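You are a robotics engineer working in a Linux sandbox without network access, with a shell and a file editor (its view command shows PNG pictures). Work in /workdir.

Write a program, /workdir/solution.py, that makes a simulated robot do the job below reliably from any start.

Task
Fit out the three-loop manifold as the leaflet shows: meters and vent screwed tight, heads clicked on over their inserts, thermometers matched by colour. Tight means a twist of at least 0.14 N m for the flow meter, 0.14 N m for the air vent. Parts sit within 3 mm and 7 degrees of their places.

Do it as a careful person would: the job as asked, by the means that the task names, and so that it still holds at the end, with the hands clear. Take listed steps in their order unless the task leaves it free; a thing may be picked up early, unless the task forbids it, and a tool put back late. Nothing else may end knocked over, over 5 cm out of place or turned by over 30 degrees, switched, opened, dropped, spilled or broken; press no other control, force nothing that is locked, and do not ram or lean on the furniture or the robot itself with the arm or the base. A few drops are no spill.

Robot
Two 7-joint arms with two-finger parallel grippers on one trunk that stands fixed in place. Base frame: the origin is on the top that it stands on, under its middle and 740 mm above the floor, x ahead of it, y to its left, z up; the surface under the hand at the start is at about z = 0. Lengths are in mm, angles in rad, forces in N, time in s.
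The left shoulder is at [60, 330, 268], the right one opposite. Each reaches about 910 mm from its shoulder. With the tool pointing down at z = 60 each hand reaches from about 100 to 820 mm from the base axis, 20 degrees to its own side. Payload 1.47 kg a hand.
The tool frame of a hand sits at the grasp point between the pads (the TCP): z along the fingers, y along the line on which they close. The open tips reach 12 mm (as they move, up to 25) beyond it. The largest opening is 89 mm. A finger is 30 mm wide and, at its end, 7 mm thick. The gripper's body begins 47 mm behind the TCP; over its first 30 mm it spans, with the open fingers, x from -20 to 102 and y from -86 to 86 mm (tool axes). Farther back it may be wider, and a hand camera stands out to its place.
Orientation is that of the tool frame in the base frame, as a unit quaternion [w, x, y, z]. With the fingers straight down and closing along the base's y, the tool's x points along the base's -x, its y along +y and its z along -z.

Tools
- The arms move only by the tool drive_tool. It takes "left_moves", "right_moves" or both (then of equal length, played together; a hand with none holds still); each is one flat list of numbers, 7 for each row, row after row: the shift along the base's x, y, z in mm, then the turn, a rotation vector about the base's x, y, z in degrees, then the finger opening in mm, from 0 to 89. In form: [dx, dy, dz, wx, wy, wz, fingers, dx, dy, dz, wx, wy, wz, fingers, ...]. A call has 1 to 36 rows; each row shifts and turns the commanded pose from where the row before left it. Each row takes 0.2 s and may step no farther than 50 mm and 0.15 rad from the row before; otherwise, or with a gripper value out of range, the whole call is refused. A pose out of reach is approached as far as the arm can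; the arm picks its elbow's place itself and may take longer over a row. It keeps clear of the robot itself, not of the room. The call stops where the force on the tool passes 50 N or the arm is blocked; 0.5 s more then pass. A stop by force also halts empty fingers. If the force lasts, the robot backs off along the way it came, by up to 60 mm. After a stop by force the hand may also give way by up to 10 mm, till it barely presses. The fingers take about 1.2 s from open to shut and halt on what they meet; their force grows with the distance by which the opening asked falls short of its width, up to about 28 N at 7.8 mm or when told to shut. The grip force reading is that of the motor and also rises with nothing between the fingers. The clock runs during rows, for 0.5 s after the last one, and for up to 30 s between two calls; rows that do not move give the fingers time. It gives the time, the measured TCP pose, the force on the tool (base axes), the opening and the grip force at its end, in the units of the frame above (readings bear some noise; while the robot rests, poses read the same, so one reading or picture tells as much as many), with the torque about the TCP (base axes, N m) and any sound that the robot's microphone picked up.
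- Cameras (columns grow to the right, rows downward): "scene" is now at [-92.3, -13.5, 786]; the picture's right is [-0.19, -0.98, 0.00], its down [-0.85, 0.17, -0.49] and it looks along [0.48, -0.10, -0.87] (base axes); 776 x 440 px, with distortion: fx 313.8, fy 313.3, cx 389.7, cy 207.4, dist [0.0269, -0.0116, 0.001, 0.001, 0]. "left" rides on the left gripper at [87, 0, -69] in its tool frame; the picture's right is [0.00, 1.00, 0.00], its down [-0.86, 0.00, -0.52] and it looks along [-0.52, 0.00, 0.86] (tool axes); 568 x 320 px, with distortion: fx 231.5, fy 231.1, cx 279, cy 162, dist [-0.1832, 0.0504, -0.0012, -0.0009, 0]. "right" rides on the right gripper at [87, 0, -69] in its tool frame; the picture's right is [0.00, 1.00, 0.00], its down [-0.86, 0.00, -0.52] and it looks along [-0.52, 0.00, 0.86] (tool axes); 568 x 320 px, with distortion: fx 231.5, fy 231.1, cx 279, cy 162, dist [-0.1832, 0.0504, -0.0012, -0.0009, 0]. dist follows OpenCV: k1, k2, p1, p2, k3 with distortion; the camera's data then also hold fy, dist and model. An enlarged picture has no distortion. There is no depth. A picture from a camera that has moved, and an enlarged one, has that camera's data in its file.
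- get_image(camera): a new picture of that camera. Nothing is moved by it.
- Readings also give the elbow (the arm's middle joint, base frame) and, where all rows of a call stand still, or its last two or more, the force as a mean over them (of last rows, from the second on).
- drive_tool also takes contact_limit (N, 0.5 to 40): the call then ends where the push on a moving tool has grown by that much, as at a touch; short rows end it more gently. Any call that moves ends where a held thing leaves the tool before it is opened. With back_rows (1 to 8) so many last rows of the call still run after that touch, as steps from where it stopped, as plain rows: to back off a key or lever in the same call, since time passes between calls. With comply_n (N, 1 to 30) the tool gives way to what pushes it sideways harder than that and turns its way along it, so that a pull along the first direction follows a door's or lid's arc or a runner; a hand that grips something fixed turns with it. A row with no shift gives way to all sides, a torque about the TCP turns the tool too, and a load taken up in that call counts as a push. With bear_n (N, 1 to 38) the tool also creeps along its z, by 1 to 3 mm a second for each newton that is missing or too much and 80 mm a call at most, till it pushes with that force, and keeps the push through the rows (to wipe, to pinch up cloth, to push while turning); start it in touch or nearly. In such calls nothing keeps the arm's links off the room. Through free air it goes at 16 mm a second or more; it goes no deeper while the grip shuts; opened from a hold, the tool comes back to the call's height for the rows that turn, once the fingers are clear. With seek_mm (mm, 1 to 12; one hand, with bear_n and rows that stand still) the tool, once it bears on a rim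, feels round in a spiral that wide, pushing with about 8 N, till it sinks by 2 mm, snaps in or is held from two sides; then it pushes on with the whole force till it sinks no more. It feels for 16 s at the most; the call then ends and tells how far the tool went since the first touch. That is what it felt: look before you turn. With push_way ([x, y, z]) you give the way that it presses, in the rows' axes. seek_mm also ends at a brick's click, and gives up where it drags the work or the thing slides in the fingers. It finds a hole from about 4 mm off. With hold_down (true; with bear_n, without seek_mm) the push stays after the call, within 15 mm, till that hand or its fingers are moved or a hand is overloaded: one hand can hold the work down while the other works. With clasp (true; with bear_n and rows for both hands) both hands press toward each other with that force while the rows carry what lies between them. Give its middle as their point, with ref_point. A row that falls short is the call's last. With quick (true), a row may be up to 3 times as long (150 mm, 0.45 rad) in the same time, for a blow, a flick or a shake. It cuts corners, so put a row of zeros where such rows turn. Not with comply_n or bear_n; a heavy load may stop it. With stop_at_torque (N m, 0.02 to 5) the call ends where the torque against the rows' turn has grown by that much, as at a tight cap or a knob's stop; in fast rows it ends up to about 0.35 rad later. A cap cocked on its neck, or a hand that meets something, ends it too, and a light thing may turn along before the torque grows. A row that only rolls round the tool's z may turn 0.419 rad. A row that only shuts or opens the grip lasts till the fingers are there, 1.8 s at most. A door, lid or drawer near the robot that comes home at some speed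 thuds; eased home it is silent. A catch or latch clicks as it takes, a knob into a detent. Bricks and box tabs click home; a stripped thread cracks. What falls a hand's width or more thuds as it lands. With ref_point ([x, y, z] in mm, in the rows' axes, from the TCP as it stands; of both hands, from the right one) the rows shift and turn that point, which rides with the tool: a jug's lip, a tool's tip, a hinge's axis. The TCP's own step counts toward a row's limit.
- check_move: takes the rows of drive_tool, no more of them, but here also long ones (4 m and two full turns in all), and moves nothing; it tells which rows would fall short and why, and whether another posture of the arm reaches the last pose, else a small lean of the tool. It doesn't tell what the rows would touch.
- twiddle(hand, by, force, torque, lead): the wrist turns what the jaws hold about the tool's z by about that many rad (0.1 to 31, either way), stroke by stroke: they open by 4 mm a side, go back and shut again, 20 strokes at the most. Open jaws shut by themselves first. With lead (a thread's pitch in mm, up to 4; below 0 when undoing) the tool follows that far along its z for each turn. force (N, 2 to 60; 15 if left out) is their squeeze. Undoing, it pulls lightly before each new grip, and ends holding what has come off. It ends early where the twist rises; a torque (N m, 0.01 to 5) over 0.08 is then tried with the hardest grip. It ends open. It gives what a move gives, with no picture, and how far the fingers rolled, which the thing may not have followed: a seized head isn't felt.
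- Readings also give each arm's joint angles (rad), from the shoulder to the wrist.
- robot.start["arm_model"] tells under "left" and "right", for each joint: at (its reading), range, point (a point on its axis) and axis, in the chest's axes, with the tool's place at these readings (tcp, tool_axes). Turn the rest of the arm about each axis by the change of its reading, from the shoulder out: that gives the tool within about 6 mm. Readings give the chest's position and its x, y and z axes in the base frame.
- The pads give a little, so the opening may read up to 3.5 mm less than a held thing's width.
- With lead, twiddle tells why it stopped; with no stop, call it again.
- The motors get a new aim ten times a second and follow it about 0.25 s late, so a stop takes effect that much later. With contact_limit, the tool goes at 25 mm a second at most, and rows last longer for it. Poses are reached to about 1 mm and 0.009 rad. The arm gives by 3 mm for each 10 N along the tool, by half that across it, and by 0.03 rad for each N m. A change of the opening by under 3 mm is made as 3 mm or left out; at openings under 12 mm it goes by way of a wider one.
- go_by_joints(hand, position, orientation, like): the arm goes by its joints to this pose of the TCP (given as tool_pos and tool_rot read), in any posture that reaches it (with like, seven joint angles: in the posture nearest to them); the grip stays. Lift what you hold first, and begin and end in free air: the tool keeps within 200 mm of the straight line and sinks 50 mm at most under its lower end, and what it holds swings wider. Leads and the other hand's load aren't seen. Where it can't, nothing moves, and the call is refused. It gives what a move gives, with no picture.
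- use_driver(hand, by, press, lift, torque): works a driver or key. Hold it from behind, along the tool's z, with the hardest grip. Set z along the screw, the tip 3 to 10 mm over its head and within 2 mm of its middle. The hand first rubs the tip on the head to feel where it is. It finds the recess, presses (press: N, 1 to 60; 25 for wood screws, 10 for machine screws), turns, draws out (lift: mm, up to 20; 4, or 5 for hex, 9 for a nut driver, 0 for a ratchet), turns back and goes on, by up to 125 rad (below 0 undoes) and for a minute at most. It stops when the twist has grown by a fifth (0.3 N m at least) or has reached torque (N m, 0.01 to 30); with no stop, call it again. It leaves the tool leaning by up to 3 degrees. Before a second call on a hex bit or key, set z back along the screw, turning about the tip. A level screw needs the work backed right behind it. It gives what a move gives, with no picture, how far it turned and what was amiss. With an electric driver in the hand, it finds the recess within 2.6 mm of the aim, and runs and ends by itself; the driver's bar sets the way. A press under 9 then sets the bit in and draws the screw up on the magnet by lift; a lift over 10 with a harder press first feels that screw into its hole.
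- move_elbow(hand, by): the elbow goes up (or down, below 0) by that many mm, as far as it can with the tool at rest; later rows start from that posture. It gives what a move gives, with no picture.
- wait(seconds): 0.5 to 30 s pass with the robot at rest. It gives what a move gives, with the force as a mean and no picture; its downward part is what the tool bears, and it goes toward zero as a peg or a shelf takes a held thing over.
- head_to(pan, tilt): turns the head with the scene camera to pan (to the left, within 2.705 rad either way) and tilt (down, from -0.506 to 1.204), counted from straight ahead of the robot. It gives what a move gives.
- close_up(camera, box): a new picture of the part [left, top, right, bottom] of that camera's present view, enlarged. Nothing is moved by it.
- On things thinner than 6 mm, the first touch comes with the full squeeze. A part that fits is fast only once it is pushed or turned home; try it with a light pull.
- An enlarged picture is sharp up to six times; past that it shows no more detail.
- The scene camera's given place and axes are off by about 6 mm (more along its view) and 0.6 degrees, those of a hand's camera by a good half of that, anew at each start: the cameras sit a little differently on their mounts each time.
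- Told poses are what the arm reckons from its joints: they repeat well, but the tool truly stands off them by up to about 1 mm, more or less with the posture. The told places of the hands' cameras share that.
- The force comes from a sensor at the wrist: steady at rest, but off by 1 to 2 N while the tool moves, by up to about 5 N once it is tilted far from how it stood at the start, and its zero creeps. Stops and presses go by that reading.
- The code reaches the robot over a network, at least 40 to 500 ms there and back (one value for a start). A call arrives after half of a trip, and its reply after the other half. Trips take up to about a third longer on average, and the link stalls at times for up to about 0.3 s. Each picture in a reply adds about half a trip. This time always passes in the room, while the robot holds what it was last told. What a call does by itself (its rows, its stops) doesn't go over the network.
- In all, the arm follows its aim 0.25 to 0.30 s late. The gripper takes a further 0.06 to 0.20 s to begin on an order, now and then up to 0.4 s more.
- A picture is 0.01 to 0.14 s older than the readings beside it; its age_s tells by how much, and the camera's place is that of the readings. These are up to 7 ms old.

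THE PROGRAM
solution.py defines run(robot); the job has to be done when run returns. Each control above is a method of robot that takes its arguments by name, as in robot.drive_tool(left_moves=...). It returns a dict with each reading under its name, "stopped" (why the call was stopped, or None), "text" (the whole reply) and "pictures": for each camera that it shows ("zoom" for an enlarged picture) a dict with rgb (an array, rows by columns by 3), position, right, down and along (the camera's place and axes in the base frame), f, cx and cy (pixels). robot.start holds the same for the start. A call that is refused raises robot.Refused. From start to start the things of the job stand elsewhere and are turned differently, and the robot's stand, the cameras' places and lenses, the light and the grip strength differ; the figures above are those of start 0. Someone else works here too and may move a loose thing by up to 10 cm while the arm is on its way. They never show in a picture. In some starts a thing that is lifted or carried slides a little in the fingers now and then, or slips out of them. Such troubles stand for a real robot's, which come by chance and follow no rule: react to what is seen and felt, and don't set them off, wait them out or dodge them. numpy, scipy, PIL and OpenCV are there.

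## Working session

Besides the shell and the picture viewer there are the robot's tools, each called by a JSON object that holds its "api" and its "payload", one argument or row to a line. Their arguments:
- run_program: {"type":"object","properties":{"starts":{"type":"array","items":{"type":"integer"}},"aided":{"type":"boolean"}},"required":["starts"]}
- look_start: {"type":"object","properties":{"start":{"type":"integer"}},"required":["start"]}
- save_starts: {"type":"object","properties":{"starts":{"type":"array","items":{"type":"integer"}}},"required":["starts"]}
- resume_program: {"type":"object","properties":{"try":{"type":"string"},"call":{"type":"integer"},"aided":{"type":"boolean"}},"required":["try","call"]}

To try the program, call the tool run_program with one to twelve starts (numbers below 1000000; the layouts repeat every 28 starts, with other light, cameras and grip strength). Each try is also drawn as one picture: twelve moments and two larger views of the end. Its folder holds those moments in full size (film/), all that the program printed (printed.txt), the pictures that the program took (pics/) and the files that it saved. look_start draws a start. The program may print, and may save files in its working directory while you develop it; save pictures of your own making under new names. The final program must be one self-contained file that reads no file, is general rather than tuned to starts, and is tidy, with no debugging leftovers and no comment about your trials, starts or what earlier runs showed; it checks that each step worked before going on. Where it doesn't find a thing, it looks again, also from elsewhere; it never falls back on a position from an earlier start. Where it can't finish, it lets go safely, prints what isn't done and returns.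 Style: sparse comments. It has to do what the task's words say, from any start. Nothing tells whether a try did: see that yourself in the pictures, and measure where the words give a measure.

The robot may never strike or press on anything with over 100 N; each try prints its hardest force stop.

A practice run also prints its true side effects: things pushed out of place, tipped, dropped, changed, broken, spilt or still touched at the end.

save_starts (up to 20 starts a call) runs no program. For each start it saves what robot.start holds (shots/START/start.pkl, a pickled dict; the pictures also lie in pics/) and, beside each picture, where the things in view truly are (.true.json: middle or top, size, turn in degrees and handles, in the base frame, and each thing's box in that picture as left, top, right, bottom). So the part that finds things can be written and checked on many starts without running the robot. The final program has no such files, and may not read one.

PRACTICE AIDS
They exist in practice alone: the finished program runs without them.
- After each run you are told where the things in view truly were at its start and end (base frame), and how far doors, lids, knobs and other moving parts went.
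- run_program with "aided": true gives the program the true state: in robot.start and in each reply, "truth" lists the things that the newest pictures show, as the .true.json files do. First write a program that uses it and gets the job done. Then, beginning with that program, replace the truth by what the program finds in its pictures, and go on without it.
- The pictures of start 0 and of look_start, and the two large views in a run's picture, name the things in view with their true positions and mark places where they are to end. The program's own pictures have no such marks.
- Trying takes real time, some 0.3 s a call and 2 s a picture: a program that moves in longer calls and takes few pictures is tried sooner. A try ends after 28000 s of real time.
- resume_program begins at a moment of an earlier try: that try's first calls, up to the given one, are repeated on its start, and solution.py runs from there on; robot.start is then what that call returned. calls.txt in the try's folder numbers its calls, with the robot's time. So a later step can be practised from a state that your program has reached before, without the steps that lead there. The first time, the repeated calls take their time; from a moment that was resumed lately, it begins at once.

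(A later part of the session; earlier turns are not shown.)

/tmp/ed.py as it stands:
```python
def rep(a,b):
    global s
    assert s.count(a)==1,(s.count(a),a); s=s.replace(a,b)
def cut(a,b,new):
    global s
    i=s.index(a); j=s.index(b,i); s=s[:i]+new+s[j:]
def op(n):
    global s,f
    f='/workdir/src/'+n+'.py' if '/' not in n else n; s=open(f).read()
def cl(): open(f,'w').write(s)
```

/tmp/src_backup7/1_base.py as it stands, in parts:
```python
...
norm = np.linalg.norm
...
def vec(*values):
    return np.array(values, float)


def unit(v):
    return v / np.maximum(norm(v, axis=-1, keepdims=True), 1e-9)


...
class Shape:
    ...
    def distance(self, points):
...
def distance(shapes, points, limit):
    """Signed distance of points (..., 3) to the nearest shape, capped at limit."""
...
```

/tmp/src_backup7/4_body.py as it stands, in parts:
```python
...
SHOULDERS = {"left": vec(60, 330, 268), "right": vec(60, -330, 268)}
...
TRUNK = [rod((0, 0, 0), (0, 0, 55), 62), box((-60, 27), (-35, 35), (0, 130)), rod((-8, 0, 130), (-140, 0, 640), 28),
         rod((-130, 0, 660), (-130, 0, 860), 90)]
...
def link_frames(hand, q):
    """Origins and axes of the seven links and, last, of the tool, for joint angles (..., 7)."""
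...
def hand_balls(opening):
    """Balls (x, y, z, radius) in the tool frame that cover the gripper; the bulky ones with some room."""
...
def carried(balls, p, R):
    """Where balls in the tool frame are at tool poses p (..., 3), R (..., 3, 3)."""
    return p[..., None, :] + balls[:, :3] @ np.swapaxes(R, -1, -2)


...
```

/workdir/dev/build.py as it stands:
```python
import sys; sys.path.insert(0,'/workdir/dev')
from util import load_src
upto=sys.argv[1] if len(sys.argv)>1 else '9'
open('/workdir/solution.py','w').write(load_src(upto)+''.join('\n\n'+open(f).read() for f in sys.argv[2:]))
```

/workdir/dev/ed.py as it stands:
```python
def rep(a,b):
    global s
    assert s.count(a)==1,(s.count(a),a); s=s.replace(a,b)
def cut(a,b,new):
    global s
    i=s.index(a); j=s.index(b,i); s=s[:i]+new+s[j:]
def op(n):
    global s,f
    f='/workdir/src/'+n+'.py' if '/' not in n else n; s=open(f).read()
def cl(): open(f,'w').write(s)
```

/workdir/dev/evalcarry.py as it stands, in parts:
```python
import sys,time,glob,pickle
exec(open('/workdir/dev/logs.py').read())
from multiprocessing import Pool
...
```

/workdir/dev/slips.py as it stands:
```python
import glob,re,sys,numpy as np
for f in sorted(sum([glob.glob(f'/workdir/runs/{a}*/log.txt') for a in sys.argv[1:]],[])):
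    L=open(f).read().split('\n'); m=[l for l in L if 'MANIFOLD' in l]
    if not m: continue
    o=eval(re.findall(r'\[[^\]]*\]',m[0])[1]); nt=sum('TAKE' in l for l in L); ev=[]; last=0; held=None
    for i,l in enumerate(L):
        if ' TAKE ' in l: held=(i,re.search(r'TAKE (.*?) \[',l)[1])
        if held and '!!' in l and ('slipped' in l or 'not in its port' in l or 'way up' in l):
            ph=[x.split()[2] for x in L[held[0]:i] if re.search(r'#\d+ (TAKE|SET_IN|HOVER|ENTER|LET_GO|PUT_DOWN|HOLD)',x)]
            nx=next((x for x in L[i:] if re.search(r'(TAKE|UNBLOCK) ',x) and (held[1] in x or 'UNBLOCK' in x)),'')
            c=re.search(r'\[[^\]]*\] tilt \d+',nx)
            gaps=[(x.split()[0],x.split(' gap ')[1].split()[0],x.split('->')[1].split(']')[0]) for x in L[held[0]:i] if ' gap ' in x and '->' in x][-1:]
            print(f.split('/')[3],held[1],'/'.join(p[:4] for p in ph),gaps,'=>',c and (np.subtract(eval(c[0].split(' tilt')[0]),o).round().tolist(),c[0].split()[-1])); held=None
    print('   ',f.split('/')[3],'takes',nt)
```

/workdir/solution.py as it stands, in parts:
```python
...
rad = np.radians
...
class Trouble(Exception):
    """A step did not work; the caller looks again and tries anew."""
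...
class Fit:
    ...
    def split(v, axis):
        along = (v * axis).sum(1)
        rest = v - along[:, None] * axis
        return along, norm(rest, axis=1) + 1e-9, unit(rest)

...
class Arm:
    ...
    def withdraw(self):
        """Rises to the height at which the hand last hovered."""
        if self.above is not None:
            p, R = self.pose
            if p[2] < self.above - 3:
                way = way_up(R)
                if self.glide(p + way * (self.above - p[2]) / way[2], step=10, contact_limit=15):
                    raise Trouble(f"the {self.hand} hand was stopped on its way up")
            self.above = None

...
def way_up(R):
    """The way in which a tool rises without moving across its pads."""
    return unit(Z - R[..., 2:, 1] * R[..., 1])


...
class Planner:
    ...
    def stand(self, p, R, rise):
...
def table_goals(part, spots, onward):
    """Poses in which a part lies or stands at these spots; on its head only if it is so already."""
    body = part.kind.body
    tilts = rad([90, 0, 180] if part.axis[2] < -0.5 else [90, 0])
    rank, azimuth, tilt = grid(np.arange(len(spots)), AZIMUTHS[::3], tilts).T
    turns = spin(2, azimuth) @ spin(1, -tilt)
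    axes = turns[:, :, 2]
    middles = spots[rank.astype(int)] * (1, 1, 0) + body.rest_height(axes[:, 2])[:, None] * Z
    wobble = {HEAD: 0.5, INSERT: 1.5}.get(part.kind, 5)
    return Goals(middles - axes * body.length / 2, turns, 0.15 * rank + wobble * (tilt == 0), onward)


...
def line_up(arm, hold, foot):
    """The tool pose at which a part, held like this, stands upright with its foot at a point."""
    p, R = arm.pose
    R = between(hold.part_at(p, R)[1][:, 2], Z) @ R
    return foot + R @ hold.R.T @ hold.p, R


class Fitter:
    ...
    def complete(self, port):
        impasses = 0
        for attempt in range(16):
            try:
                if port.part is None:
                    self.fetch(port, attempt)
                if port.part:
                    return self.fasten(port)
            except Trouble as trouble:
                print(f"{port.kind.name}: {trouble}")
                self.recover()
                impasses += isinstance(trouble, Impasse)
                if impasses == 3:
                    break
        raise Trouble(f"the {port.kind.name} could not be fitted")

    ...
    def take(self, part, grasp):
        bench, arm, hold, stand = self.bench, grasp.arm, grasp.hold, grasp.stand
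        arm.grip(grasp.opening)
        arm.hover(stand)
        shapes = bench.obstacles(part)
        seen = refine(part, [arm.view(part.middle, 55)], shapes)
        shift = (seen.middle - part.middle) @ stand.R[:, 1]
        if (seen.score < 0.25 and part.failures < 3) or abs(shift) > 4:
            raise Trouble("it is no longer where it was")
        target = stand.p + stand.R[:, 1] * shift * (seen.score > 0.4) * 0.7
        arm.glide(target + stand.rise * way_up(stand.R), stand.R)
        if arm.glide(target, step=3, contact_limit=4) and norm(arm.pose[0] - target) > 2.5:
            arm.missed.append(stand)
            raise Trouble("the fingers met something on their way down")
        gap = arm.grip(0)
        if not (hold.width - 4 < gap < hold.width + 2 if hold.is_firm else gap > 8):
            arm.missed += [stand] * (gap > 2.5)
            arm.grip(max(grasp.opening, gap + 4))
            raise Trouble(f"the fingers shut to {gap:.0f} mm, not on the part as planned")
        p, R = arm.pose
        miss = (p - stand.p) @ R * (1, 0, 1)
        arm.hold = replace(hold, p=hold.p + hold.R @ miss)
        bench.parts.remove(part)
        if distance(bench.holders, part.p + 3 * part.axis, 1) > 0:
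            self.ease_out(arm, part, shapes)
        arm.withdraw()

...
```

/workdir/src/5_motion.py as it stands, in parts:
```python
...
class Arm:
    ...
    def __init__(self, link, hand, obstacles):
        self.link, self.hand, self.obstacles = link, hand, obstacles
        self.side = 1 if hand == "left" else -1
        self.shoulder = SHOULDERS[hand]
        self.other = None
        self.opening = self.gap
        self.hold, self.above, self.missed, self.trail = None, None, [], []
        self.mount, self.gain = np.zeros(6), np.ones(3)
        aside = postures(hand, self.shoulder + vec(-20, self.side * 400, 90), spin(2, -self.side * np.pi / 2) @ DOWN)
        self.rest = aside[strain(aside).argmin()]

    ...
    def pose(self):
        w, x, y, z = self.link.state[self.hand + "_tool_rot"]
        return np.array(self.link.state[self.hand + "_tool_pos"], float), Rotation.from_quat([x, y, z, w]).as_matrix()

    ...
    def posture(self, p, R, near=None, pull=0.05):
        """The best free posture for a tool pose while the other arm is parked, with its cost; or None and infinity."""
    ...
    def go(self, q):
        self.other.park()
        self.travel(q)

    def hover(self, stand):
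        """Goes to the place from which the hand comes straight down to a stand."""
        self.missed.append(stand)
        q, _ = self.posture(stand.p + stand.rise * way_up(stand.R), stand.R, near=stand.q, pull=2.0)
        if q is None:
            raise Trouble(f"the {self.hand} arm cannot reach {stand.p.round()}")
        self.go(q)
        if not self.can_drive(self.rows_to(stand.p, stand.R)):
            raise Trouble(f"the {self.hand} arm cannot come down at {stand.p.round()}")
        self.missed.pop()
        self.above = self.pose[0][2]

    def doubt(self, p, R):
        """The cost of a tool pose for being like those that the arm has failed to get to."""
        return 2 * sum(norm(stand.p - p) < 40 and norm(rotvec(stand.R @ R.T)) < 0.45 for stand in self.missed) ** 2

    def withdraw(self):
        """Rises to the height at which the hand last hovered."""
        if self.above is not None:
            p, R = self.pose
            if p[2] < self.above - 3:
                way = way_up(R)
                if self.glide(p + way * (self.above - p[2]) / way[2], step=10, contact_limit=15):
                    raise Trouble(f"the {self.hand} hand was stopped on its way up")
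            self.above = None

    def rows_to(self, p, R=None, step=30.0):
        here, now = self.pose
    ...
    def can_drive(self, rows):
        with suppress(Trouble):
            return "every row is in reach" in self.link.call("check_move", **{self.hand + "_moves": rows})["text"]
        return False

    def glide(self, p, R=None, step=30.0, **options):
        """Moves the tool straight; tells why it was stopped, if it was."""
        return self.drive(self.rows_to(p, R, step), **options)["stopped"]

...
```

{"api": "resume_program", "payload": {
  "try": "035_start36",
  "call": 115,
  "aided": true
}}

```text
start 36: the program ran to its end; ended at 177 s after 20 calls; force stops 0; side effects: none; picture: runs/036_start36/film.png
truly, at the start (base frame, mm): valve insert middle [172.0, 203.0, 15.0], turned -62.0 degrees; valve insert middle [285.0, 104.0, 11.0], turned 180.0 degrees; valve insert middle [367.0, 116.0, 15.0], turned -145.0 degrees; blue thermometer middle [240.0, 230.0, 22.0], turned -90.0 degrees; red thermometer middle [446.0, 247.0, 18.0], turned 169.0 degrees; actuator head middle [391.0, -572.0, 20.0], turned -62.0 degrees; flow meter middle [167.0, -568.0, 14.0], turned 67.0 degrees; actuator head middle [319.0, -643.0, 20.0], turned -2.0 degrees; flow meter middle [152.0, -391.0, 13.0], turned -94.0 degrees; actuator head middle [122.0, -645.0, 20.0], turned -168.0 degrees; flow meter middle [213.0, -411.0, 13.0], turned -162.0 degrees; air vent middle [360.0, -404.0, 16.0], turned -81.0 degrees; manifold leaflet middle [626.0, -84.0, 133.0], turned -94.0 degrees
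truly, at the end (base frame, mm): valve insert middle [172.0, 203.0, 15.0], turned -62.0 degrees; valve insert middle [285.0, 104.0, 11.0], turned 180.0 degrees; valve insert middle [367.0, 116.0, 15.0], turned -145.0 degrees; blue thermometer middle [240.0, 230.0, 22.0], turned -90.0 degrees; red thermometer middle [446.0, 247.0, 18.0], turned 169.0 degrees; actuator head middle [391.0, -572.0, 20.0], turned -62.0 degrees; flow meter middle [436.0, -401.0, 13.0], turned -126.0 degrees; actuator head middle [319.0, -643.0, 20.0], turned -2.0 degrees; flow meter middle [152.0, -391.0, 13.0], turned -94.0 degrees; actuator head middle [122.0, -645.0, 20.0], turned -168.0 degrees; flow meter middle [213.0, -411.0, 13.0], turned -162.0 degrees; air vent middle [360.0, -404.0, 16.0], turned -81.0 degrees; meter holder middle [202.0, -448.0, 12.0], turned -102.0 degrees
[ 164.4 -361.6  115.9] [-0.09 -0.61  0.27  2.94 -0.09  1.41  0.06] 32.3
line 9  row 1, 2, 3, 4, 5, 6, 7, 8, 9 (row 1:  the robot's body; short by 5.0 mm and 0.0 rad; another posture of the arm reaches the last pose)
step [1. 0. 0.] 3 ok
step [-0. -1. -0.] 3 ok
step [-0. -0. -1.] 3  row 2, 3 (row 2:  the robot's body; short by 7.0 mm and 0.0 rad; no clear posture reaches the last pose from here; it does with the tool turned
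step [0. 0. 1.] 3 ok
step [-1. -0. -0.] 3  row 1, 2, 3 (row 1:  the robot's body; short by 3.0 mm and 0.0 rad; no clear posture reaches the last pose from here)
step [0. 1. 0.] 3 ok
axis 10 10 ok
axis 20 12 ok
axis 35 13 ok
swivel False [-0.09 -0.61  0.27  2.94 -0.09  1.41  0.06] 9  row 1, 2, 3, 4, 5, 6, 7, 8, 9 (row 1:  the robot's body; short by 5.0 mm and 0.0 rad; another posture of the arm reaches the last pose)
swivel True [-0.55 -0.79  0.79  2.94  0.19  1.42 -0.24] 9  row 1, 2, 3, 4, 5, 6, 7, 8, 9 (row 1:  the robot's body; short by 4.0 mm and 0.0 rad; another posture of the arm reaches the last pose)
swivel True [ 0.04 -0.6   0.13  2.94 -0.15  1.42  0.13] 9  row 1, 2, 3, 4, 5, 6, 7, 8, 9 (row 1:  the robot's body; short by 4.0 mm and 0.0 rad; another posture of the arm reaches the last pose)
swivel True [ 0.75 -0.71 -0.64  2.91 -0.47  1.56  0.5 ] 9  row 1, 2, 3, 4, 5, 6, 7, 8, 9 (row 1:  the robot's body; short by 5.0 mm and 0.0 rad; another posture of the arm reaches the last pose)
swivel True [ 1.22 -1.14 -1.1   2.86 -0.72  1.87  0.9 ] 9  row 1, 2, 3, 4, 5, 6, 7, 8, 9 (row 1:  the robot's body; short by 4.0 mm and 0.0 rad; another posture of the arm reaches the last pose)
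```

```bash
cd /workdir && python3 - <<'E'
exec(open('dev/logs.py').read())
np.set_printoptions(precision=1,suppress=True,linewidth=200)
R=link_frames('right',[-0.09,-0.61,0.27,2.94,-0.09,1.41,0.06])[7][1]; p0=vec(164.4,-361.6,115.9); goal=vec(167.8,-381.3,38)
hb=hand_balls(32.3)
def rep(tag,p):
    c=carried(hb,p,R); r=norm((c-SHOULDERS['right'])[:,:2],axis=1)-hb[:,3]; k=np.argsort(r)[:2]
    low=c[:,2]<165; up=distance(TRUNK,c,99)-hb[:,3]; j=up.argmin()
    print(tag,'r',r[k],'z',c[k,2],'ball',hb[k[0]],'| trunk',up[j].round(1),hb[j],c[j].round())
rep('hover ok',p0); rep('lim -x',p0-3.7*X); rep('lim -z',p0-6.5*Z); rep('lim line',p0+4*unit(goal-p0)); rep('goal ok',goal)
a=goal-10*R[:,2]
for z in (116,95,75,55): rep(f'axis10 ok {z}',vec(*a[:2],z))
for s in (.2,.4,.6,.8): rep(f'line {s}',p0+s*(goal-p0))
E
```

```text
hover ok r [77.  78.9] z [ 99.7 101.1] ball [-15.  -22.6  24.    0.5] | trunk 9.0 [-15.  -22.6  24.    0.5] [ 136. -346.  100.]
lim -x r [73.4 75.3] z [ 99.7 101.1] ball [-15.  -22.6  24.    0.5] | trunk 5.4 [-15.  -22.6  24.    0.5] [ 132. -346.  100.]
lim -z r [77.  78.9] z [93.2 94.6] ball [-15.  -22.6  24.    0.5] | trunk 9.0 [-15.  -22.6  24.    0.5] [ 136. -346.   93.]
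lim line r [77.4 79.3] z [95.8 97.2] ball [-15.  -22.6  24.    0.5] | trunk 9.4 [-15.  -22.6  24.    0.5] [ 136. -347.   96.]
goal ok r [86.5 88.5] z [21.8 23.2] ball [-15.  -22.6  24.    0.5] | trunk 18.5 [-15.  -22.6  24.    0.5] [ 139. -366.   22.]
axis10 ok 116 r [90.4 92.4] z [ 99.8 101.2] ball [-15.  -22.6  24.    0.5] | trunk 22.4 [-15.  -22.6  24.    0.5] [ 145. -363.  100.]
axis10 ok 95 r [90.4 92.4] z [78.8 80.2] ball [-15.  -22.6  24.    0.5] | trunk 22.4 [-15.  -22.6  24.    0.5] [ 145. -363.   79.]
axis10 ok 75 r [90.4 92.4] z [58.8 60.2] ball [-15.  -22.6  24.    0.5] | trunk 22.4 [-15.  -22.6  24.    0.5] [ 145. -363.   59.]
axis10 ok 55 r [90.4 92.4] z [38.8 40.2] ball [-15.  -22.6  24.    0.5] | trunk 22.4 [-15.  -22.6  24.    0.5] [ 145. -363.   39.]
line 0.2 r [78.6 80.5] z [84.1 85.5] ball [-15.  -22.6  24.    0.5] | trunk 10.6 [-15.  -22.6  24.    0.5] [ 136. -350.   84.]
line 0.4 r [80.4 82.3] z [68.5 70. ] ball [-15.  -22.6  24.    0.5] | trunk 12.4 [-15.  -22.6  24.    0.5] [ 137. -354.   69.]
line 0.6 r [82.3 84.2] z [52.9 54.4] ball [-15.  -22.6  24.    0.5] | trunk 14.3 [-15.  -22.6  24.    0.5] [ 138. -358.   53.]
line 0.8 r [84.3 86.3] z [37.4 38.8] ball [-15.  -22.6  24.    0.5] | trunk 16.3 [-15.  -22.6  24.    0.5] [ 138. -362.   37.]
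```

```bash
cd /workdir && python3 - <<'E'
exec(open('dev/ed.py').read())
op('5_motion')
rep('''        self.hold, self.above, self.missed, self.trail = None, None, [], []
''','''        self.hold, self.above, self.lean = None, None, np.zeros(3)
        self.missed, self.trail = [], []
''')
cut('    def hover(self, stand):','    def doubt(','''    def hover(self, stand):
        """Goes to the place from which the hand comes straight down to a stand, leaning from its base if need be."""
        self.missed.append(stand)
        level = unit(np.cross(stand.R[:, 1], Z))
        outward = level * np.sign(level @ (stand.p - self.shoulder))
        for lean in (0 * outward, 0.2 * outward, 0.4 * outward):
            q, _ = self.posture(stand.p + stand.rise * (way_up(stand.R) + lean), stand.R, near=stand.q, pull=2.0)
            if q is None:
                break
            self.go(q)
            if self.can_drive(self.rows_to(stand.p, stand.R)):
                self.missed.pop()
                self.above, self.lean = self.pose[0][2], lean
                return
        raise Trouble(f"the {self.hand} arm cannot come down at {stand.p.round()}")

''')
rep('''                way = way_up(R)
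''','''                way = way_up(R) + self.lean
''')
rep('''            self.above = None

    def rows_to''','''            self.above, self.lean = None, np.zeros(3)

    def rows_to''')
cl()
op('9_job')
rep('arm.glide(target + stand.rise * way_up(stand.R), stand.R)','arm.glide(target + stand.rise * (way_up(stand.R) + arm.lean), stand.R)')
rep('''            p, R = arm.pose
            arm.glide(part.p + shift + twist @ (p - part.p) - Z, twist @ R, step=3, contact_limit=10)
''','''            p, R = arm.pose
            arm.glide(p - 1.5 * Z)
            arm.glide(part.p + shift + twist @ (p - part.p) - 2 * Z, twist @ R, step=3, contact_limit=10)
''')
rep('for attempt in range(16):','for attempt in range(24):')
cl()
op('8_plan')
rep('rad([90, 0, 180] if part.axis[2] < -0.5 else [90, 0])','rad([90, 0, max(part.kind.tilts)] if part.axis[2] < -0.5 else [90, 0])')
cl()
E
grep -n "def rows_to" -A5 src/5_motion.py; python3 dev/build.py 9 dev/harness.py && python3 -c "
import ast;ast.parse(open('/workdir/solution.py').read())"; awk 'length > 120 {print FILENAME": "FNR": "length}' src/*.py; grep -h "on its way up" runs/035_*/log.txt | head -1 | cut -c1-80
```

```text
267:    def rows_to(self, p, R=None, step=30.0):
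268-        here, now = self.pose
269-        twist = np.zeros(3) if R is None else rotvec(R @ now.T)
270-        count = int(np.ceil(np.clip(max(norm(p - here) / step, norm(twist) / 0.12), 1, 36)))
271-        return [*((p - here) / count).tolist(), *np.degrees(twist / count).tolist(), float(self.opening)] * count
272-
 798.8 #307 !! take the left hand was stopped on its way up
```

```bash
cd /workdir && python3 - <<'E'
exec(open('dev/ed.py').read())
op('5_motion')
rep('''                if self.glide(p + way * (self.above - p[2]) / way[2], step=10, contact_limit=15):
                    raise Trouble(f"the {self.hand} hand was stopped on its way up")
''','''                stopped = self.glide(p + way * (self.above - p[2]) / way[2], step=10, contact_limit=15)
                if stopped:
                    raise Trouble(f"the {self.hand} hand did not get up: {stopped.split(';')[0]}")
''')
cl()
E
sed -i "s/'way up' in l/'not get up' in l or 'way up' in l/" dev/slips.py; python3 dev/build.py 9 dev/harness.py && python3 -c "
import ast;ast.parse(open('/workdir/solution.py').read())"
```

```text
(no output)
```

{"api": "run_program", "payload": {
  "starts": [36,64,53,58,65,42,72,49,50,51,52,92],
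  "aided": true
}}

```text
start 36: the program ran to its end; ended at 2145 s after 1125 calls; force stops 1, the hardest at 50 N; side effects: none; picture: runs/037_start36/film.png
truly, at the start (base frame, mm): valve insert middle [172.0, 203.0, 15.0], turned -62.0 degrees; valve insert middle [285.0, 104.0, 11.0], turned 180.0 degrees; valve insert middle [367.0, 116.0, 15.0], turned -145.0 degrees; blue thermometer middle [240.0, 230.0, 22.0], turned -90.0 degrees; red thermometer middle [446.0, 247.0, 18.0], turned 169.0 degrees; actuator head middle [391.0, -572.0, 20.0], turned -62.0 degrees; flow meter middle [167.0, -568.0, 14.0], turned 67.0 degrees; actuator head middle [319.0, -643.0, 20.0], turned -2.0 degrees; flow meter middle [152.0, -391.0, 13.0], turned -94.0 degrees; actuator head middle [122.0, -645.0, 20.0], turned -168.0 degrees; flow meter middle [213.0, -411.0, 13.0], turned -162.0 degrees; air vent middle [360.0, -404.0, 16.0], turned -81.0 degrees; manifold leaflet middle [626.0, -84.0, 133.0], turned -94.0 degrees
truly, at the end (base frame, mm): valve insert middle [244.0, -130.0, 80.0], turned -43.0 degrees; valve insert middle [244.0, -260.0, 80.0], turned 177.0 degrees; valve insert middle [244.0, -195.0, 81.0], turned -56.0 degrees; blue thermometer middle [244.0, -58.0, 78.0], turned -129.0 degrees; red thermometer middle [336.0, -58.0, 98.0], turned 37.0 degrees; actuator head middle [244.0, -195.0, 91.0], turned 95.0 degrees; flow meter middle [336.0, -130.0, 115.0], turned 22.0 degrees; actuator head middle [244.0, -259.0, 92.0], turned -7.0 degrees; flow meter middle [336.0, -195.0, 115.0], turned -68.0 degrees; actuator head middle [244.0, -130.0, 91.0], turned -49.0 degrees; flow meter middle [336.0, -260.0, 115.0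], turned -38.0 degrees; air vent middle [336.0, -323.0, 114.0], turned 1.0 degrees
flow meter: the right arm has no free way
flow meter: the right arm has no free way
flow meter: the right arm has no free way
flow meter: the right arm has no free way
flow meter: the right arm has no free way
flow meter: the right arm has no free way
actuator head: the right hand did not get up: stopped in row 5 (right hand): the held thing left the tool
actuator head: it slipped out of the fingers
actuator head: the right hand did not get up: stopped in row 4 (right hand): the held thing left the tool
The manifold is fitted out.
sim 2145 real 2252 cpu 135

start 64: the program ran to its end; ended at 2167 s after 1025 calls; force stops 0; side effects: none; picture: runs/037_start64/film.png
truly, at the start (base frame, mm): valve insert middle [172.0, 203.0, 15.0], turned -62.0 degrees; valve insert middle [285.0, 104.0, 11.0], turned 180.0 degrees; valve insert middle [367.0, 116.0, 15.0], turned -145.0 degrees; blue thermometer middle [240.0, 230.0, 22.0], turned -90.0 degrees; red thermometer middle [446.0, 248.0, 18.0], turned 169.0 degrees; actuator head middle [391.0, -572.0, 20.0], turned -62.0 degrees; flow meter middle [167.0, -568.0, 14.0], turned 67.0 degrees; actuator head middle [320.0, -643.0, 20.0], turned -2.0 degrees; flow meter middle [152.0, -391.0, 13.0], turned -94.0 degrees; actuator head middle [122.0, -645.0, 20.0], turned -168.0 degrees; flow meter middle [213.0, -410.0, 13.0], turned -162.0 degrees; air vent middle [360.0, -404.0, 16.0], turned -81.0 degrees; manifold leaflet middle [626.0, -84.0, 133.0], turned -94.0 degrees
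truly, at the end (base frame, mm): valve insert middle [244.0, -260.0, 80.0], turned 2.0 degrees; valve insert middle [245.0, -195.0, 80.0], turned 144.0 degrees; valve insert middle [244.0, -130.0, 80.0], turned 147.0 degrees; blue thermometer middle [244.0, -58.0, 78.0], turned -147.0 degrees; red thermometer middle [336.0, -58.0, 98.0], turned 167.0 degrees; actuator head middle [244.0, -260.0, 91.0], turned -26.0 degrees; flow meter middle [336.0, -130.0, 115.0], turned -9.0 degrees; actuator head middle [244.0, -130.0, 91.0], turned 135.0 degrees; flow meter middle [336.0, -195.0, 115.0], turned -29.0 degrees; actuator head middle [244.0, -195.0, 91.0], turned 75.0 degrees; flow meter middle [336.0, -260.0, 115.0], turned 24.0 degrees; air vent middle [336.0, -323.0, 114.0], turned -24.0 degrees
actuator head: it cannot be brought to its place as it is held
The manifold is fitted out.
sim 2167 real 2302 cpu 109

start 53: the program ran to its end; ended at 2239 s after 1136 calls; force stops 0; side effects: none; picture: runs/037_start53/film.png
truly, at the start (base frame, mm): valve insert middle [261.0, 372.0, 15.0], turned 90.0 degrees; valve insert middle [324.0, 360.0, 15.0], turned -102.0 degrees; blue thermometer middle [156.0, 596.0, 18.0], turned 52.0 degrees; red thermometer middle [323.0, 550.0, 22.0], turned -65.0 degrees; actuator head middle [398.0, -269.0, 20.0], turned -139.0 degrees; flow meter middle [252.0, -89.0, 14.0], turned -90.0 degrees; actuator head middle [311.0, -310.0, 20.0], turned 93.0 degrees; flow meter middle [317.0, -110.0, 14.0], turned -21.0 degrees; actuator head middle [82.0, -209.0, 20.0], turned -12.0 degrees; flow meter middle [324.0, -185.0, 45.0], turned -93.0 degrees; air vent middle [363.0, -103.0, 16.0], turned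 -118.0 degrees; valve holder middle [309.0, 510.0, 12.0], turned -65.0 degrees; staple carton middle [570.0, 600.0, 35.0], turned -78.0 degrees; manifold leaflet middle [604.0, 64.0, 133.0], turned -94.0 degrees; meter holder middle [296.0, -184.0, 12.0], turned -93.0 degrees
truly, at the end (base frame, mm): valve insert middle [244.0, 105.0, 80.0], turned 48.0 degrees; valve insert middle [244.0, 40.0, 80.0], turned 154.0 degrees; blue thermometer middle [244.0, 242.0, 78.0], turned 86.0 degrees; red thermometer middle [336.0, 242.0, 98.0], turned -11.0 degrees; actuator head middle [244.0, 40.0, 91.0], turned 144.0 degrees; flow meter middle [336.0, 105.0, 115.0], turned -17.0 degrees; actuator head middle [244.0, 170.0, 91.0], turned 16.0 degrees; flow meter middle [336.0, 170.0, 115.0], turned 6.0 degrees; actuator head middle [244.0, 105.0, 91.0], turned -151.0 degrees; flow meter middle [336.0, 40.0, 115.0], turned 113.0 degrees; air vent middle [336.0, -23.0, 114.0], turned -65.0 degrees
valve insert: the fingers shut to 0 mm, not on the part as planned
actuator head: the right arm cannot come down at [ 118. -216.   33.]
actuator head: it slipped out of the fingers
actuator head: the right arm cannot come down at [ 115. -214.   36.]
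actuator head: the right hand did not get up: stopped in row 6 (right hand): the held thing left the tool
The manifold is fitted out.
sim 2238 real 2274 cpu 120

start 58: the program ran to its end; ended at 1910 s after 847 calls; force stops 0; side effects: none; picture: runs/037_start58/film.png
truly, at the start (base frame, mm): valve insert middle [359.0, 382.0, 15.0], turned 48.0 degrees; valve insert middle [433.0, 382.0, 15.0], turned -176.0 degrees; blue thermometer middle [262.0, 572.0, 20.0], turned -37.0 degrees; red thermometer middle [431.0, 538.0, 18.0], turned 1.0 degrees; actuator head middle [401.0, -252.0, 27.0], turned -116.0 degrees; flow meter middle [61.0, -228.0, 14.0], turned -154.0 degrees; actuator head middle [326.0, -326.0, 27.0], turned -63.0 degrees; flow meter middle [119.0, -113.0, 14.0], turned -118.0 degrees; actuator head middle [185.0, -306.0, 20.0], turned -141.0 degrees; flow meter middle [170.0, -138.0, 14.0], turned 121.0 degrees; air vent middle [399.0, -95.0, 16.0], turned -111.0 degrees; staple carton middle [570.0, 600.0, 35.0], turned -78.0 degrees; manifold leaflet middle [586.0, 254.0, 133.0], turned -96.0 degrees; valve holder middle [211.0, 498.0, 12.0], turned -124.0 degrees; meter holder middle [193.0, -181.0, 12.0], turned -67.0 degrees
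truly, at the end (base frame, mm): valve insert middle [244.0, 105.0, 80.0], turned -8.0 degrees; valve insert middle [244.0, 170.0, 80.0], turned 101.0 degrees; blue thermometer middle [244.0, 242.0, 78.0], turned -161.0 degrees; red thermometer middle [336.0, 242.0, 98.0], turned -23.0 degrees; actuator head middle [244.0, 105.0, 91.0], turned -14.0 degrees; flow meter middle [336.0, 105.0, 115.0], turned -7.0 degrees; actuator head middle [244.0, 40.0, 91.0], turned -81.0 degrees; flow meter middle [336.0, 170.0, 115.0], turned -92.0 degrees; actuator head middle [244.0, 170.0, 91.0], turned -153.0 degrees; flow meter middle [336.0, 40.0, 115.0], turned -40.0 degrees; air vent middle [336.0, -23.0, 114.0], turned -2.0 degrees
The manifold is fitted out.
sim 1910 real 1981 cpu 90

start 65: the program ran to its end; ended at 2776 s after 1235 calls; force stops 0; side effects: none; picture: runs/037_start65/film.png
truly, at the start (base frame, mm): valve insert middle [155.0, 151.0, 15.0], turned -95.0 degrees; valve insert middle [359.0, 48.0, 12.0], turned -34.0 degrees; valve insert middle [488.0, 92.0, 15.0], turned 69.0 degrees; blue thermometer middle [247.0, 198.0, 20.0], turned 88.0 degrees; red thermometer middle [425.0, 265.0, 18.0], turned -138.0 degrees; actuator head middle [382.0, -563.0, 27.0], turned -122.0 degrees; flow meter middle [207.0, -420.0, 14.0], turned 146.0 degrees; actuator head middle [284.0, -630.0, 20.0], turned 154.0 degrees; flow meter middle [292.0, -438.0, 13.0], turned -93.0 degrees; flow meter middle [338.0, -495.0, 45.0], turned -90.0 degrees; air vent middle [285.0, -273.0, 30.0], turned 143.0 degrees; manifold leaflet middle [600.0, -202.0, 133.0], turned -93.0 degrees; meter holder middle [310.0, -495.0, 12.0], turned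 -90.0 degrees; valve holder middle [359.0, 136.0, 12.0], turned -96.0 degrees; pipe coil middle [590.0, -600.0, 24.0], turned -90.0 degrees; staple carton middle [570.0, 300.0, 35.0], turned -78.0 degrees
truly, at the end (base frame, mm): valve insert middle [244.0, -260.0, 80.0], turned 140.0 degrees; valve insert middle [244.0, -195.0, 80.0], turned -36.0 degrees; blue thermometer middle [244.0, -58.0, 78.0], turned 177.0 degrees; red thermometer middle [336.0, -58.0, 98.0], turned 92.0 degrees; actuator head middle [244.0, -195.0, 91.0], turned -143.0 degrees; flow meter middle [336.0, -130.0, 115.0], turned 29.0 degrees; actuator head middle [244.0, -130.0, 91.0], turned 133.0 degrees; flow meter middle [336.0, -195.0, 115.0], turned 0.0 degrees; actuator head middle [244.0, -260.0, 91.0], turned -67.0 degrees; flow meter middle [336.0, -260.0, 115.0], turned -159.0 degrees; air vent middle [336.0, -323.0, 114.0], turned 76.0 degrees
air vent: the left hand did not get up: stopped in row 3 (left hand): the force on the tool changed by as much as was asked
air vent: no air vent is to be found
valve insert: it slipped out of the fingers
actuator head: the right hand did not get up: stopped in row 4 (right hand): the held thing left the tool
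The manifold is fitted out.
sim 2775 real 2731 cpu 135

start 42: the program ran to its end; ended at 2099 s after 868 calls; force stops 1, the hardest at 50 N; side effects: none; picture: runs/037_start42/film.png
truly, at the start (base frame, mm): valve insert middle [211.0, 68.0, 15.0], turned 79.0 degrees; valve insert middle [269.0, 74.0, 15.0], turned -157.0 degrees; valve insert middle [361.0, 89.0, 15.0], turned 176.0 degrees; blue thermometer middle [262.0, 231.0, 22.0], turned -91.0 degrees; red thermometer middle [427.0, 195.0, 20.0], turned -87.0 degrees; actuator head middle [331.0, -601.0, 20.0], turned -104.0 degrees; flow meter middle [144.0, -535.0, 14.0], turned 137.0 degrees; actuator head middle [223.0, -727.0, 20.0], turned -128.0 degrees; flow meter middle [266.0, -439.0, 45.0], turned -100.0 degrees; actuator head middle [104.0, -636.0, 20.0], turned 48.0 degrees; flow meter middle [310.0, -494.0, 14.0], turned -108.0 degrees; air vent middle [354.0, -406.0, 16.0], turned -124.0 degrees; manifold leaflet middle [564.0, -73.0, 133.0], turned -90.0 degrees; valve holder middle [311.0, 200.0, 12.0], turned -91.0 degrees
truly, at the end (base frame, mm): valve insert middle [244.0, -130.0, 80.0], turned 51.0 degrees; blue thermometer middle [244.0, -58.0, 78.0], turned -161.0 degrees; red thermometer middle [336.0, -58.0, 98.0], turned 118.0 degrees; actuator head middle [244.0, -260.0, 91.0], turned -14.0 degrees; flow meter middle [336.0, -130.0, 115.0], turned 4.0 degrees; actuator head middle [244.0, -130.0, 91.0], turned 77.0 degrees; flow meter middle [336.0, -260.0, 115.0], turned -52.0 degrees; actuator head middle [244.0, -195.0, 91.0], turned -76.0 degrees; flow meter middle [336.0, -195.0, 115.0], turned -62.0 degrees; air vent middle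 [336.0, -323.0, 114.0], turned -28.0 degrees
The manifold is fitted out.
sim 2098 real 2179 cpu 96

start 72: the program ran to its end; ended at 1680 s after 756 calls; force stops 1, the hardest at 50 N; side effects: none; picture: runs/037_start72/film.png
truly, at the start (base frame, mm): valve insert middle [148.0, 511.0, 15.0], turned 176.0 degrees; valve insert middle [290.0, 464.0, 27.0], turned -90.0 degrees; valve insert middle [326.0, 419.0, 15.0], turned 165.0 degrees; blue thermometer middle [231.0, 611.0, 18.0], turned -139.0 degrees; red thermometer middle [323.0, 586.0, 18.0], turned 6.0 degrees; actuator head middle [402.0, -302.0, 20.0], turned -59.0 degrees; flow meter middle [162.0, -118.0, 14.0], turned -175.0 degrees; actuator head middle [288.0, -310.0, 27.0], turned -69.0 degrees; flow meter middle [223.0, -131.0, 14.0], turned 36.0 degrees; actuator head middle [113.0, -233.0, 20.0], turned -101.0 degrees; flow meter middle [273.0, -130.0, 14.0], turned 53.0 degrees; air vent middle [401.0, -122.0, 16.0], turned -77.0 degrees; manifold leaflet middle [523.0, 167.0, 133.0], turned -87.0 degrees; meter holder middle [323.0, -185.0, 12.0], turned -85.0 degrees; pipe coil middle [590.0, -300.0, 24.0], turned -90.0 degrees
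truly, at the end (base frame, mm): valve insert middle [244.0, 170.0, 80.0], turned 9.0 degrees; valve insert middle [244.0, 40.0, 80.0], turned 149.0 degrees; valve insert middle [244.0, 105.0, 80.0], turned -69.0 degrees; blue thermometer middle [244.0, 242.0, 78.0], turned 179.0 degrees; red thermometer middle [336.0, 242.0, 98.0], turned 145.0 degrees; actuator head middle [244.0, 40.0, 91.0], turned 164.0 degrees; flow meter middle [336.0, 170.0, 115.0], turned -91.0 degrees; actuator head middle [244.0, 170.0, 91.0], turned 74.0 degrees; flow meter middle [336.0, 40.0, 115.0], turned 163.0 degrees; actuator head middle [244.0, 105.0, 91.0], turned 63.0 degrees; flow meter middle [336.0, 105.0, 115.0], turned 63.0 degrees; air vent middle [336.0, -23.0, 114.0], turned -94.0 degrees
The manifold is fitted out.
sim 1679 real 1833 cpu 71

start 49: the program ran to its end; ended at 2139 s after 900 calls; force stops 0; side effects: none; picture: runs/037_start49/film.png
truly, at the start (base frame, mm): valve insert middle [159.0, 156.0, 15.0], turned 2.0 degrees; valve insert middle [314.0, 156.0, 27.0], turned -100.0 degrees; valve insert middle [438.0, 163.0, 11.0], turned -99.0 degrees; blue thermometer middle [34.0, 157.0, 18.0], turned -139.0 degrees; red thermometer middle [251.0, 337.0, 18.0], turned -155.0 degrees; actuator head middle [411.0, -590.0, 27.0], turned -101.0 degrees; flow meter middle [184.0, -435.0, 13.0], turned 0.0 degrees; actuator head middle [305.0, -563.0, 27.0], turned -85.0 degrees; flow meter middle [233.0, -445.0, 13.0], turned 144.0 degrees; actuator head middle [177.0, -612.0, 20.0], turned -55.0 degrees; flow meter middle [321.0, -392.0, 17.0], turned -122.0 degrees; air vent middle [393.0, -424.0, 16.0], turned -145.0 degrees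; manifold leaflet middle [595.0, -47.0, 133.0], turned -75.0 degrees; valve holder middle [321.0, 191.0, 12.0], turned -100.0 degrees
truly, at the end (base frame, mm): valve insert middle [244.0, -260.0, 80.0], turned -123.0 degrees; valve insert middle [244.0, -195.0, 80.0], turned 129.0 degrees; blue thermometer middle [244.0, -58.0, 78.0], turned 171.0 degrees; red thermometer middle [336.0, -58.0, 98.0], turned -178.0 degrees; actuator head middle [244.0, -195.0, 91.0], turned -31.0 degrees; flow meter middle [336.0, -130.0, 115.0], turned -51.0 degrees; actuator head middle [244.0, -260.0, 91.0], turned 50.0 degrees; flow meter middle [336.0, -195.0, 115.0], turned 23.0 degrees; actuator head middle [244.0, -130.0, 91.0], turned 150.0 degrees; flow meter middle [336.0, -260.0, 115.0], turned 5.0 degrees; air vent middle [336.0, -323.0, 114.0], turned -13.0 degrees
valve insert: the fingers shut to 0 mm, not on the part as planned
blue thermometer: the right arm has no free way
The manifold is fitted out.
sim 2138 real 2194 cpu 88

start 50: the program ran to its end; ended at 1716 s after 791 calls; force stops 1, the hardest at 50 N; side effects: none; picture: runs/037_start50/film.png
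truly, at the start (base frame, mm): valve insert middle [368.0, 478.0, 27.0], turned -83.0 degrees; valve insert middle [316.0, 395.0, 15.0], turned 151.0 degrees; red thermometer middle [390.0, 547.0, 22.0], turned -83.0 degrees; actuator head middle [401.0, -278.0, 20.0], turned -78.0 degrees; flow meter middle [234.0, -94.0, 14.0], turned 93.0 degrees; actuator head middle [300.0, -270.0, 20.0], turned -18.0 degrees; flow meter middle [254.0, -190.0, 45.0], turned -91.0 degrees; actuator head middle [188.0, -300.0, 20.0], turned -52.0 degrees; flow meter middle [309.0, -116.0, 14.0], turned -27.0 degrees; air vent middle [360.0, -100.0, 16.0], turned 172.0 degrees; manifold leaflet middle [564.0, 134.0, 133.0], turned -81.0 degrees; valve holder middle [364.0, 513.0, 12.0], turned -83.0 degrees; staple carton middle [570.0, 600.0, 35.0], turned -78.0 degrees; meter holder middle [286.0, -190.0, 12.0], turned -91.0 degrees; pipe coil middle [590.0, -300.0, 24.0], turned -90.0 degrees
truly, at the end (base frame, mm): valve insert middle [244.0, 40.0, 81.0], turned -53.0 degrees; valve insert middle [244.0, 105.0, 80.0], turned 72.0 degrees; blue thermometer middle [244.0, 242.0, 78.0], turned 37.0 degrees; red thermometer middle [336.0, 242.0, 98.0], turned 149.0 degrees; actuator head middle [244.0, 105.0, 91.0], turned 180.0 degrees; flow meter middle [336.0, 40.0, 115.0], turned -41.0 degrees; actuator head middle [244.0, 40.0, 91.0], turned -14.0 degrees; flow meter middle [336.0, 105.0, 115.0], turned -18.0 degrees; actuator head middle [244.0, 170.0, 91.0], turned -165.0 degrees; flow meter middle [336.0, 170.0, 115.0], turned -92.0 degrees; air vent middle [336.0, -23.0, 114.0], turned -29.0 degrees
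The manifold is fitted out.
sim 1715 real 1774 cpu 69

start 51: the program ran to its end; ended at 1779 s after 823 calls; force stops 0; side effects: none; picture: runs/037_start51/film.png
truly, at the start (base frame, mm): valve insert middle [259.0, 413.0, 15.0], turned -17.0 degrees; valve insert middle [304.0, 428.0, 15.0], turned 89.0 degrees; valve insert middle [404.0, 503.0, 15.0], turned 66.0 degrees; blue thermometer middle [263.0, 590.0, 20.0], turned -3.0 degrees; red thermometer middle [385.0, 632.0, 18.0], turned -92.0 degrees; actuator head middle [322.0, -262.0, 27.0], turned -96.0 degrees; flow meter middle [140.0, -237.0, 14.0], turned -168.0 degrees; actuator head middle [341.0, -356.0, 20.0], turned 23.0 degrees; flow meter middle [239.0, -189.0, 14.0], turned 82.0 degrees; actuator head middle [248.0, -362.0, 20.0], turned -109.0 degrees; flow meter middle [314.0, -99.0, 14.0], turned 85.0 degrees; air vent middle [382.0, -88.0, 29.0], turned 125.0 degrees; manifold leaflet middle [606.0, 173.0, 133.0], turned -81.0 degrees; valve holder middle [290.0, 500.0, 12.0], turned -90.0 degrees; staple carton middle [570.0, 600.0, 35.0], turned -78.0 degrees; meter holder middle [280.0, -147.0, 12.0], turned -86.0 degrees
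truly, at the end (base frame, mm): valve insert middle [244.0, 105.0, 80.0], turned -72.0 degrees; valve insert middle [244.0, 40.0, 80.0], turned -5.0 degrees; valve insert middle [244.0, 170.0, 80.0], turned 33.0 degrees; blue thermometer middle [244.0, 242.0, 78.0], turned -121.0 degrees; red thermometer middle [336.0, 242.0, 98.0], turned 77.0 degrees; actuator head middle [244.0, 40.0, 91.0], turned 173.0 degrees; flow meter middle [336.0, 170.0, 115.0], turned -60.0 degrees; actuator head middle [244.0, 105.0, 91.0], turned 75.0 degrees; flow meter middle [336.0, 40.0, 115.0], turned 15.0 degrees; actuator head middle [244.0, 170.0, 91.0], turned 0.0 degrees; flow meter middle [336.0, 105.0, 115.0], turned -30.0 degrees; air vent middle [336.0, -23.0, 114.0], turned 31.0 degrees
The manifold is fitted out.
sim 1779 real 1806 cpu 68

start 52: the program ran to its end; ended at 2383 s after 1131 calls; force stops 1, the hardest at 50 N; side effects: none; picture: runs/037_start52/film.png
truly, at the start (base frame, mm): valve insert middle [223.0, 412.0, 15.0], turned -177.0 degrees; valve insert middle [290.0, 464.0, 27.0], turned -90.0 degrees; valve insert middle [403.0, 513.0, 15.0], turned -71.0 degrees; red thermometer middle [254.0, 632.0, 18.0], turned 78.0 degrees; actuator head middle [380.0, -275.0, 20.0], turned 100.0 degrees; flow meter middle [172.0, -104.0, 13.0], turned -21.0 degrees; actuator head middle [292.0, -296.0, 20.0], turned 0.0 degrees; flow meter middle [269.0, -180.0, 13.0], turned -134.0 degrees; actuator head middle [172.0, -338.0, 20.0], turned -63.0 degrees; flow meter middle [303.0, -131.0, 45.0], turned -80.0 degrees; air vent middle [348.0, -73.0, 28.0], turned 87.0 degrees; pipe coil middle [590.0, -300.0, 24.0], turned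 -90.0 degrees; valve holder middle [290.0, 500.0, 12.0], turned -90.0 degrees
truly, at the end (base frame, mm): valve insert middle [244.0, 170.0, 80.0], turned 88.0 degrees; valve insert middle [244.0, 105.0, 80.0], turned 41.0 degrees; valve insert middle [244.0, 40.0, 80.0], turned -34.0 degrees; blue thermometer middle [244.0, 242.0, 78.0], turned -103.0 degrees; red thermometer middle [336.0, 242.0, 98.0], turned -107.0 degrees; actuator head middle [244.0, 40.0, 91.0], turned 86.0 degrees; flow meter middle [336.0, 40.0, 115.0], turned -137.0 degrees; actuator head middle [244.0, 170.0, 91.0], turned 28.0 degrees; flow meter middle [336.0, 105.0, 115.0], turned -71.0 degrees; actuator head middle [244.0, 105.0, 91.0], turned -179.0 degrees; flow meter middle [336.0, 170.0, 115.0], turned 113.0 degrees; air vent middle [336.0, -23.0, 114.0], turned -43.0 degrees
flow meter: it slipped out of the fingers
actuator head: it slipped out of the fingers
actuator head: the right arm cannot come down at [ 178. -347.   35.]
actuator head: the right arm cannot come down at [ 181. -354.   32.]
The manifold is fitted out.
sim 2383 real 2460 cpu 115

start 92: the program ran to its end; ended at 2293 s after 1103 calls; force stops 0; side effects: none; picture: runs/037_start92/film.png
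truly, at the start (base frame, mm): valve insert middle [172.0, 203.0, 15.0], turned -62.0 degrees; valve insert middle [285.0, 104.0, 11.0], turned 180.0 degrees; valve insert middle [367.0, 116.0, 15.0], turned -145.0 degrees; blue thermometer middle [240.0, 230.0, 22.0], turned -90.0 degrees; red thermometer middle [446.0, 248.0, 18.0], turned 169.0 degrees; actuator head middle [391.0, -572.0, 20.0], turned -62.0 degrees; flow meter middle [167.0, -568.0, 14.0], turned 67.0 degrees; actuator head middle [320.0, -643.0, 20.0], turned -2.0 degrees; flow meter middle [152.0, -391.0, 13.0], turned -94.0 degrees; actuator head middle [122.0, -645.0, 20.0], turned -168.0 degrees; flow meter middle [213.0, -410.0, 13.0], turned -162.0 degrees; air vent middle [360.0, -404.0, 16.0], turned -81.0 degrees; manifold leaflet middle [626.0, -84.0, 133.0], turned -94.0 degrees; valve holder middle [290.0, 200.0, 12.0], turned -90.0 degrees
truly, at the end (base frame, mm): valve insert middle [244.0, -260.0, 80.0], turned 131.0 degrees; valve insert middle [244.0, -195.0, 80.0], turned 152.0 degrees; blue thermometer middle [244.0, -58.0, 78.0], turned -156.0 degrees; red thermometer middle [336.0, -58.0, 98.0], turned -114.0 degrees; actuator head middle [244.0, -130.0, 91.0], turned 134.0 degrees; flow meter middle [336.0, -130.0, 115.0], turned 22.0 degrees; actuator head middle [244.0, -260.0, 91.0], turned -74.0 degrees; flow meter middle [336.0, -195.0, 115.0], turned -29.0 degrees; actuator head middle [244.0, -195.0, 91.0], turned 74.0 degrees; flow meter middle [336.0, -260.0, 115.0], turned 34.0 degrees; air vent middle [336.0, -323.0, 114.0], turned -24.0 degrees
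flow meter: the right arm has no free way
flow meter: the right arm has no free way
flow meter: the right arm has no free way
flow meter: the right arm has no free way
flow meter: the right arm has no free way
flow meter: the right arm has no free way
The manifold is fitted out.
sim 2292 real 2347 cpu 197
```

```bash
cd /workdir && cp -r src /tmp/src_backup8; f=runs/037_start92/log.txt; grep "TAKE flow\|SLIDE\|!! fetch" $f | head -24 | sed 's/err \[[^]]*\] //; s/sc 0.* arm/arm/; s/ set .*//' | cut -c1-140; n=$(grep -n "!! travel" $f | head -1 | cut -d: -f1); sed -n "$((n-8)),$((n))p" $f | cut -c1-210
```

```text
 133.6 #95 TAKE flow meter [168.0, -569.0, 14.0] tilt 90 arm right cost 2.3 w 28 firm True open 42.0 at [168.3, -569.4, 31.2] tilt 62
 314.7 #144 TAKE flow meter [153.0, -392.0, 13.0] tilt 100 arm right cost 5.4 w 28 firm True open 33.0 at [169.4, -382.6, 38.1] tilt 37
 368.0 #177 TAKE flow meter [102.0, -555.0, 14.0] tilt 90 arm right cost 2.7 w 28 firm True open 42.0 at [101.0, -554.8, 33.2] tilt 45
 550.7 #227 TAKE flow meter [213.0, -411.0, 13.0] tilt 100 arm right cost 5.5 w 62 firm False open 71.0 at [209.9, -405.0, 35.5] tilt 32
 570.5 #239 !! fetch the right arm has no free way
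 581.1 #248 TAKE flow meter [213.0, -411.0, 13.0] tilt 100 arm right cost 6.5 w 62 firm False open 71.0 at [209.4, -406.4, 38.0] tilt 31
 604.0 #266 !! fetch the right arm has no free way
 615.8 #275 TAKE flow meter [213.0, -411.0, 13.0] tilt 100 arm right cost 7.7 w 62 firm False open 71.0 at [210.4, -405.0, 35.5] tilt 31
 631.2 #285 !! fetch the right arm has no free way
 641.3 #294 TAKE flow meter [213.0, -411.0, 13.0] tilt 100 arm right cost 8.6 w 62 firm False open 71.0 at [209.5, -406.2, 38.0] tilt 31
 660.9 #311 !! fetch the right arm has no free way
 675.1 #322 TAKE flow meter [213.0, -411.0, 13.0] tilt 100 arm right cost 13.9 w 62 firm False open 71.0 at [209.4, -406.5, 38.0] tilt 31
 695.8 #334 !! fetch the right arm has no free way
 704.7 #341 TAKE flow meter [213.0, -411.0, 13.0] tilt 100 arm right cost 14.7 w 62 firm False open 71.0 at [210.2, -405.1, 35.5] tilt 31
 725.7 #358 !! fetch the right arm has no free way
 740.7 #368 SLIDE flow meter [213.0, -411.0, 13.0] tilt 100 arm right cost 3.2 at [223.8, -412.8, 55.6] tilt 25
 782.8 #386 SLIDE flow meter [217.0, -408.0, 13.0] tilt 100 arm right cost 5.4 at [226.5, -409.1, 57.6] tilt 29
 835.6 #404 SLIDE flow meter [211.0, -407.0, 13.0] tilt 100 arm right cost 4.8 at [221.2, -406.0, 55.6] tilt 25
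 879.5 #420 TAKE flow meter [209.0, -405.0, 14.0] tilt 90 arm right cost 4.8 w 62 firm False open 64.6 at [209.8, -407.8, 39.7] tilt 45
 992.8 #456 TAKE flow meter [125.0, 97.0, 14.0] tilt 90 arm right cost 2.1 w 28 firm True open 42.0 at [122.8, 96.8, 33.0] tilt 53
 563.6 #233   REFUSED right refused: it found no way there; nothing moved from [-1.271, -0.867, 0.141, 3.065, 0.529, 1.37, 0.293] to [-1.941, -1.151, 0.814, 3.0, 0.893, 1.788, -0.128]
 563.6 #233     STRAY r [-1.94, -1.15, 0.81, 3.0, 0.89, 1.79, -0.13] [-1.27, -0.87, 0.14, 3.06, 0.53, 1.37, 0.29] [0.4, 0.3, 0.5] [0.005, -0.001, -0.004]
 563.6 #233 STEP_ALONG [-1.27, -0.87, 0.14, 3.06, 0.53, 1.37, 0.29]
 564.9 #234   REFUSED right refused: it found no way there; nothing moved from [-1.548, -0.983, 0.424, 3.035, 0.681, 1.543, 0.119] to [-1.941, -1.151, 0.814, 3.0, 0.893, 1.788, -0.128]
 567.8 #237   REFUSED right refused: it found no way there; nothing moved from [-1.489, -0.915, 0.38, 3.051, 0.66, 1.468, 0.159] to [-1.941, -1.151, 0.814, 3.0, 0.893, 1.788, -0.128]
 567.8 #237     STRAY r [-1.94, -1.15, 0.81, 3.0, 0.89, 1.79, -0.13] [-1.49, -0.92, 0.38, 3.05, 0.66, 1.47, 0.16] [-0.6, 0.3, -0.3] [-0.003, 0.003, 0.001]
 567.8 #237 STEP_ALONG [-1.49, -0.92, 0.38, 3.05, 0.66, 1.47, 0.16]
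 569.0 #238   REFUSED right refused: it found no way there; nothing moved from [-1.747, -1.047, 0.628, 3.019, 0.794, 1.651, -0.009] to [-1.941, -1.151, 0.814, 3.0, 0.893, 1.788, -0.128]
 570.5 #239 !! travel right the right arm has no free way from [-1.342, -0.909, 0.216, 3.058, 0.565, 1.419, 0.243] to [-1.941, -1.151, 0.814, 3.0, 0.893, 1.788, -0.128] [196.0, -402.0, 116.0]
```

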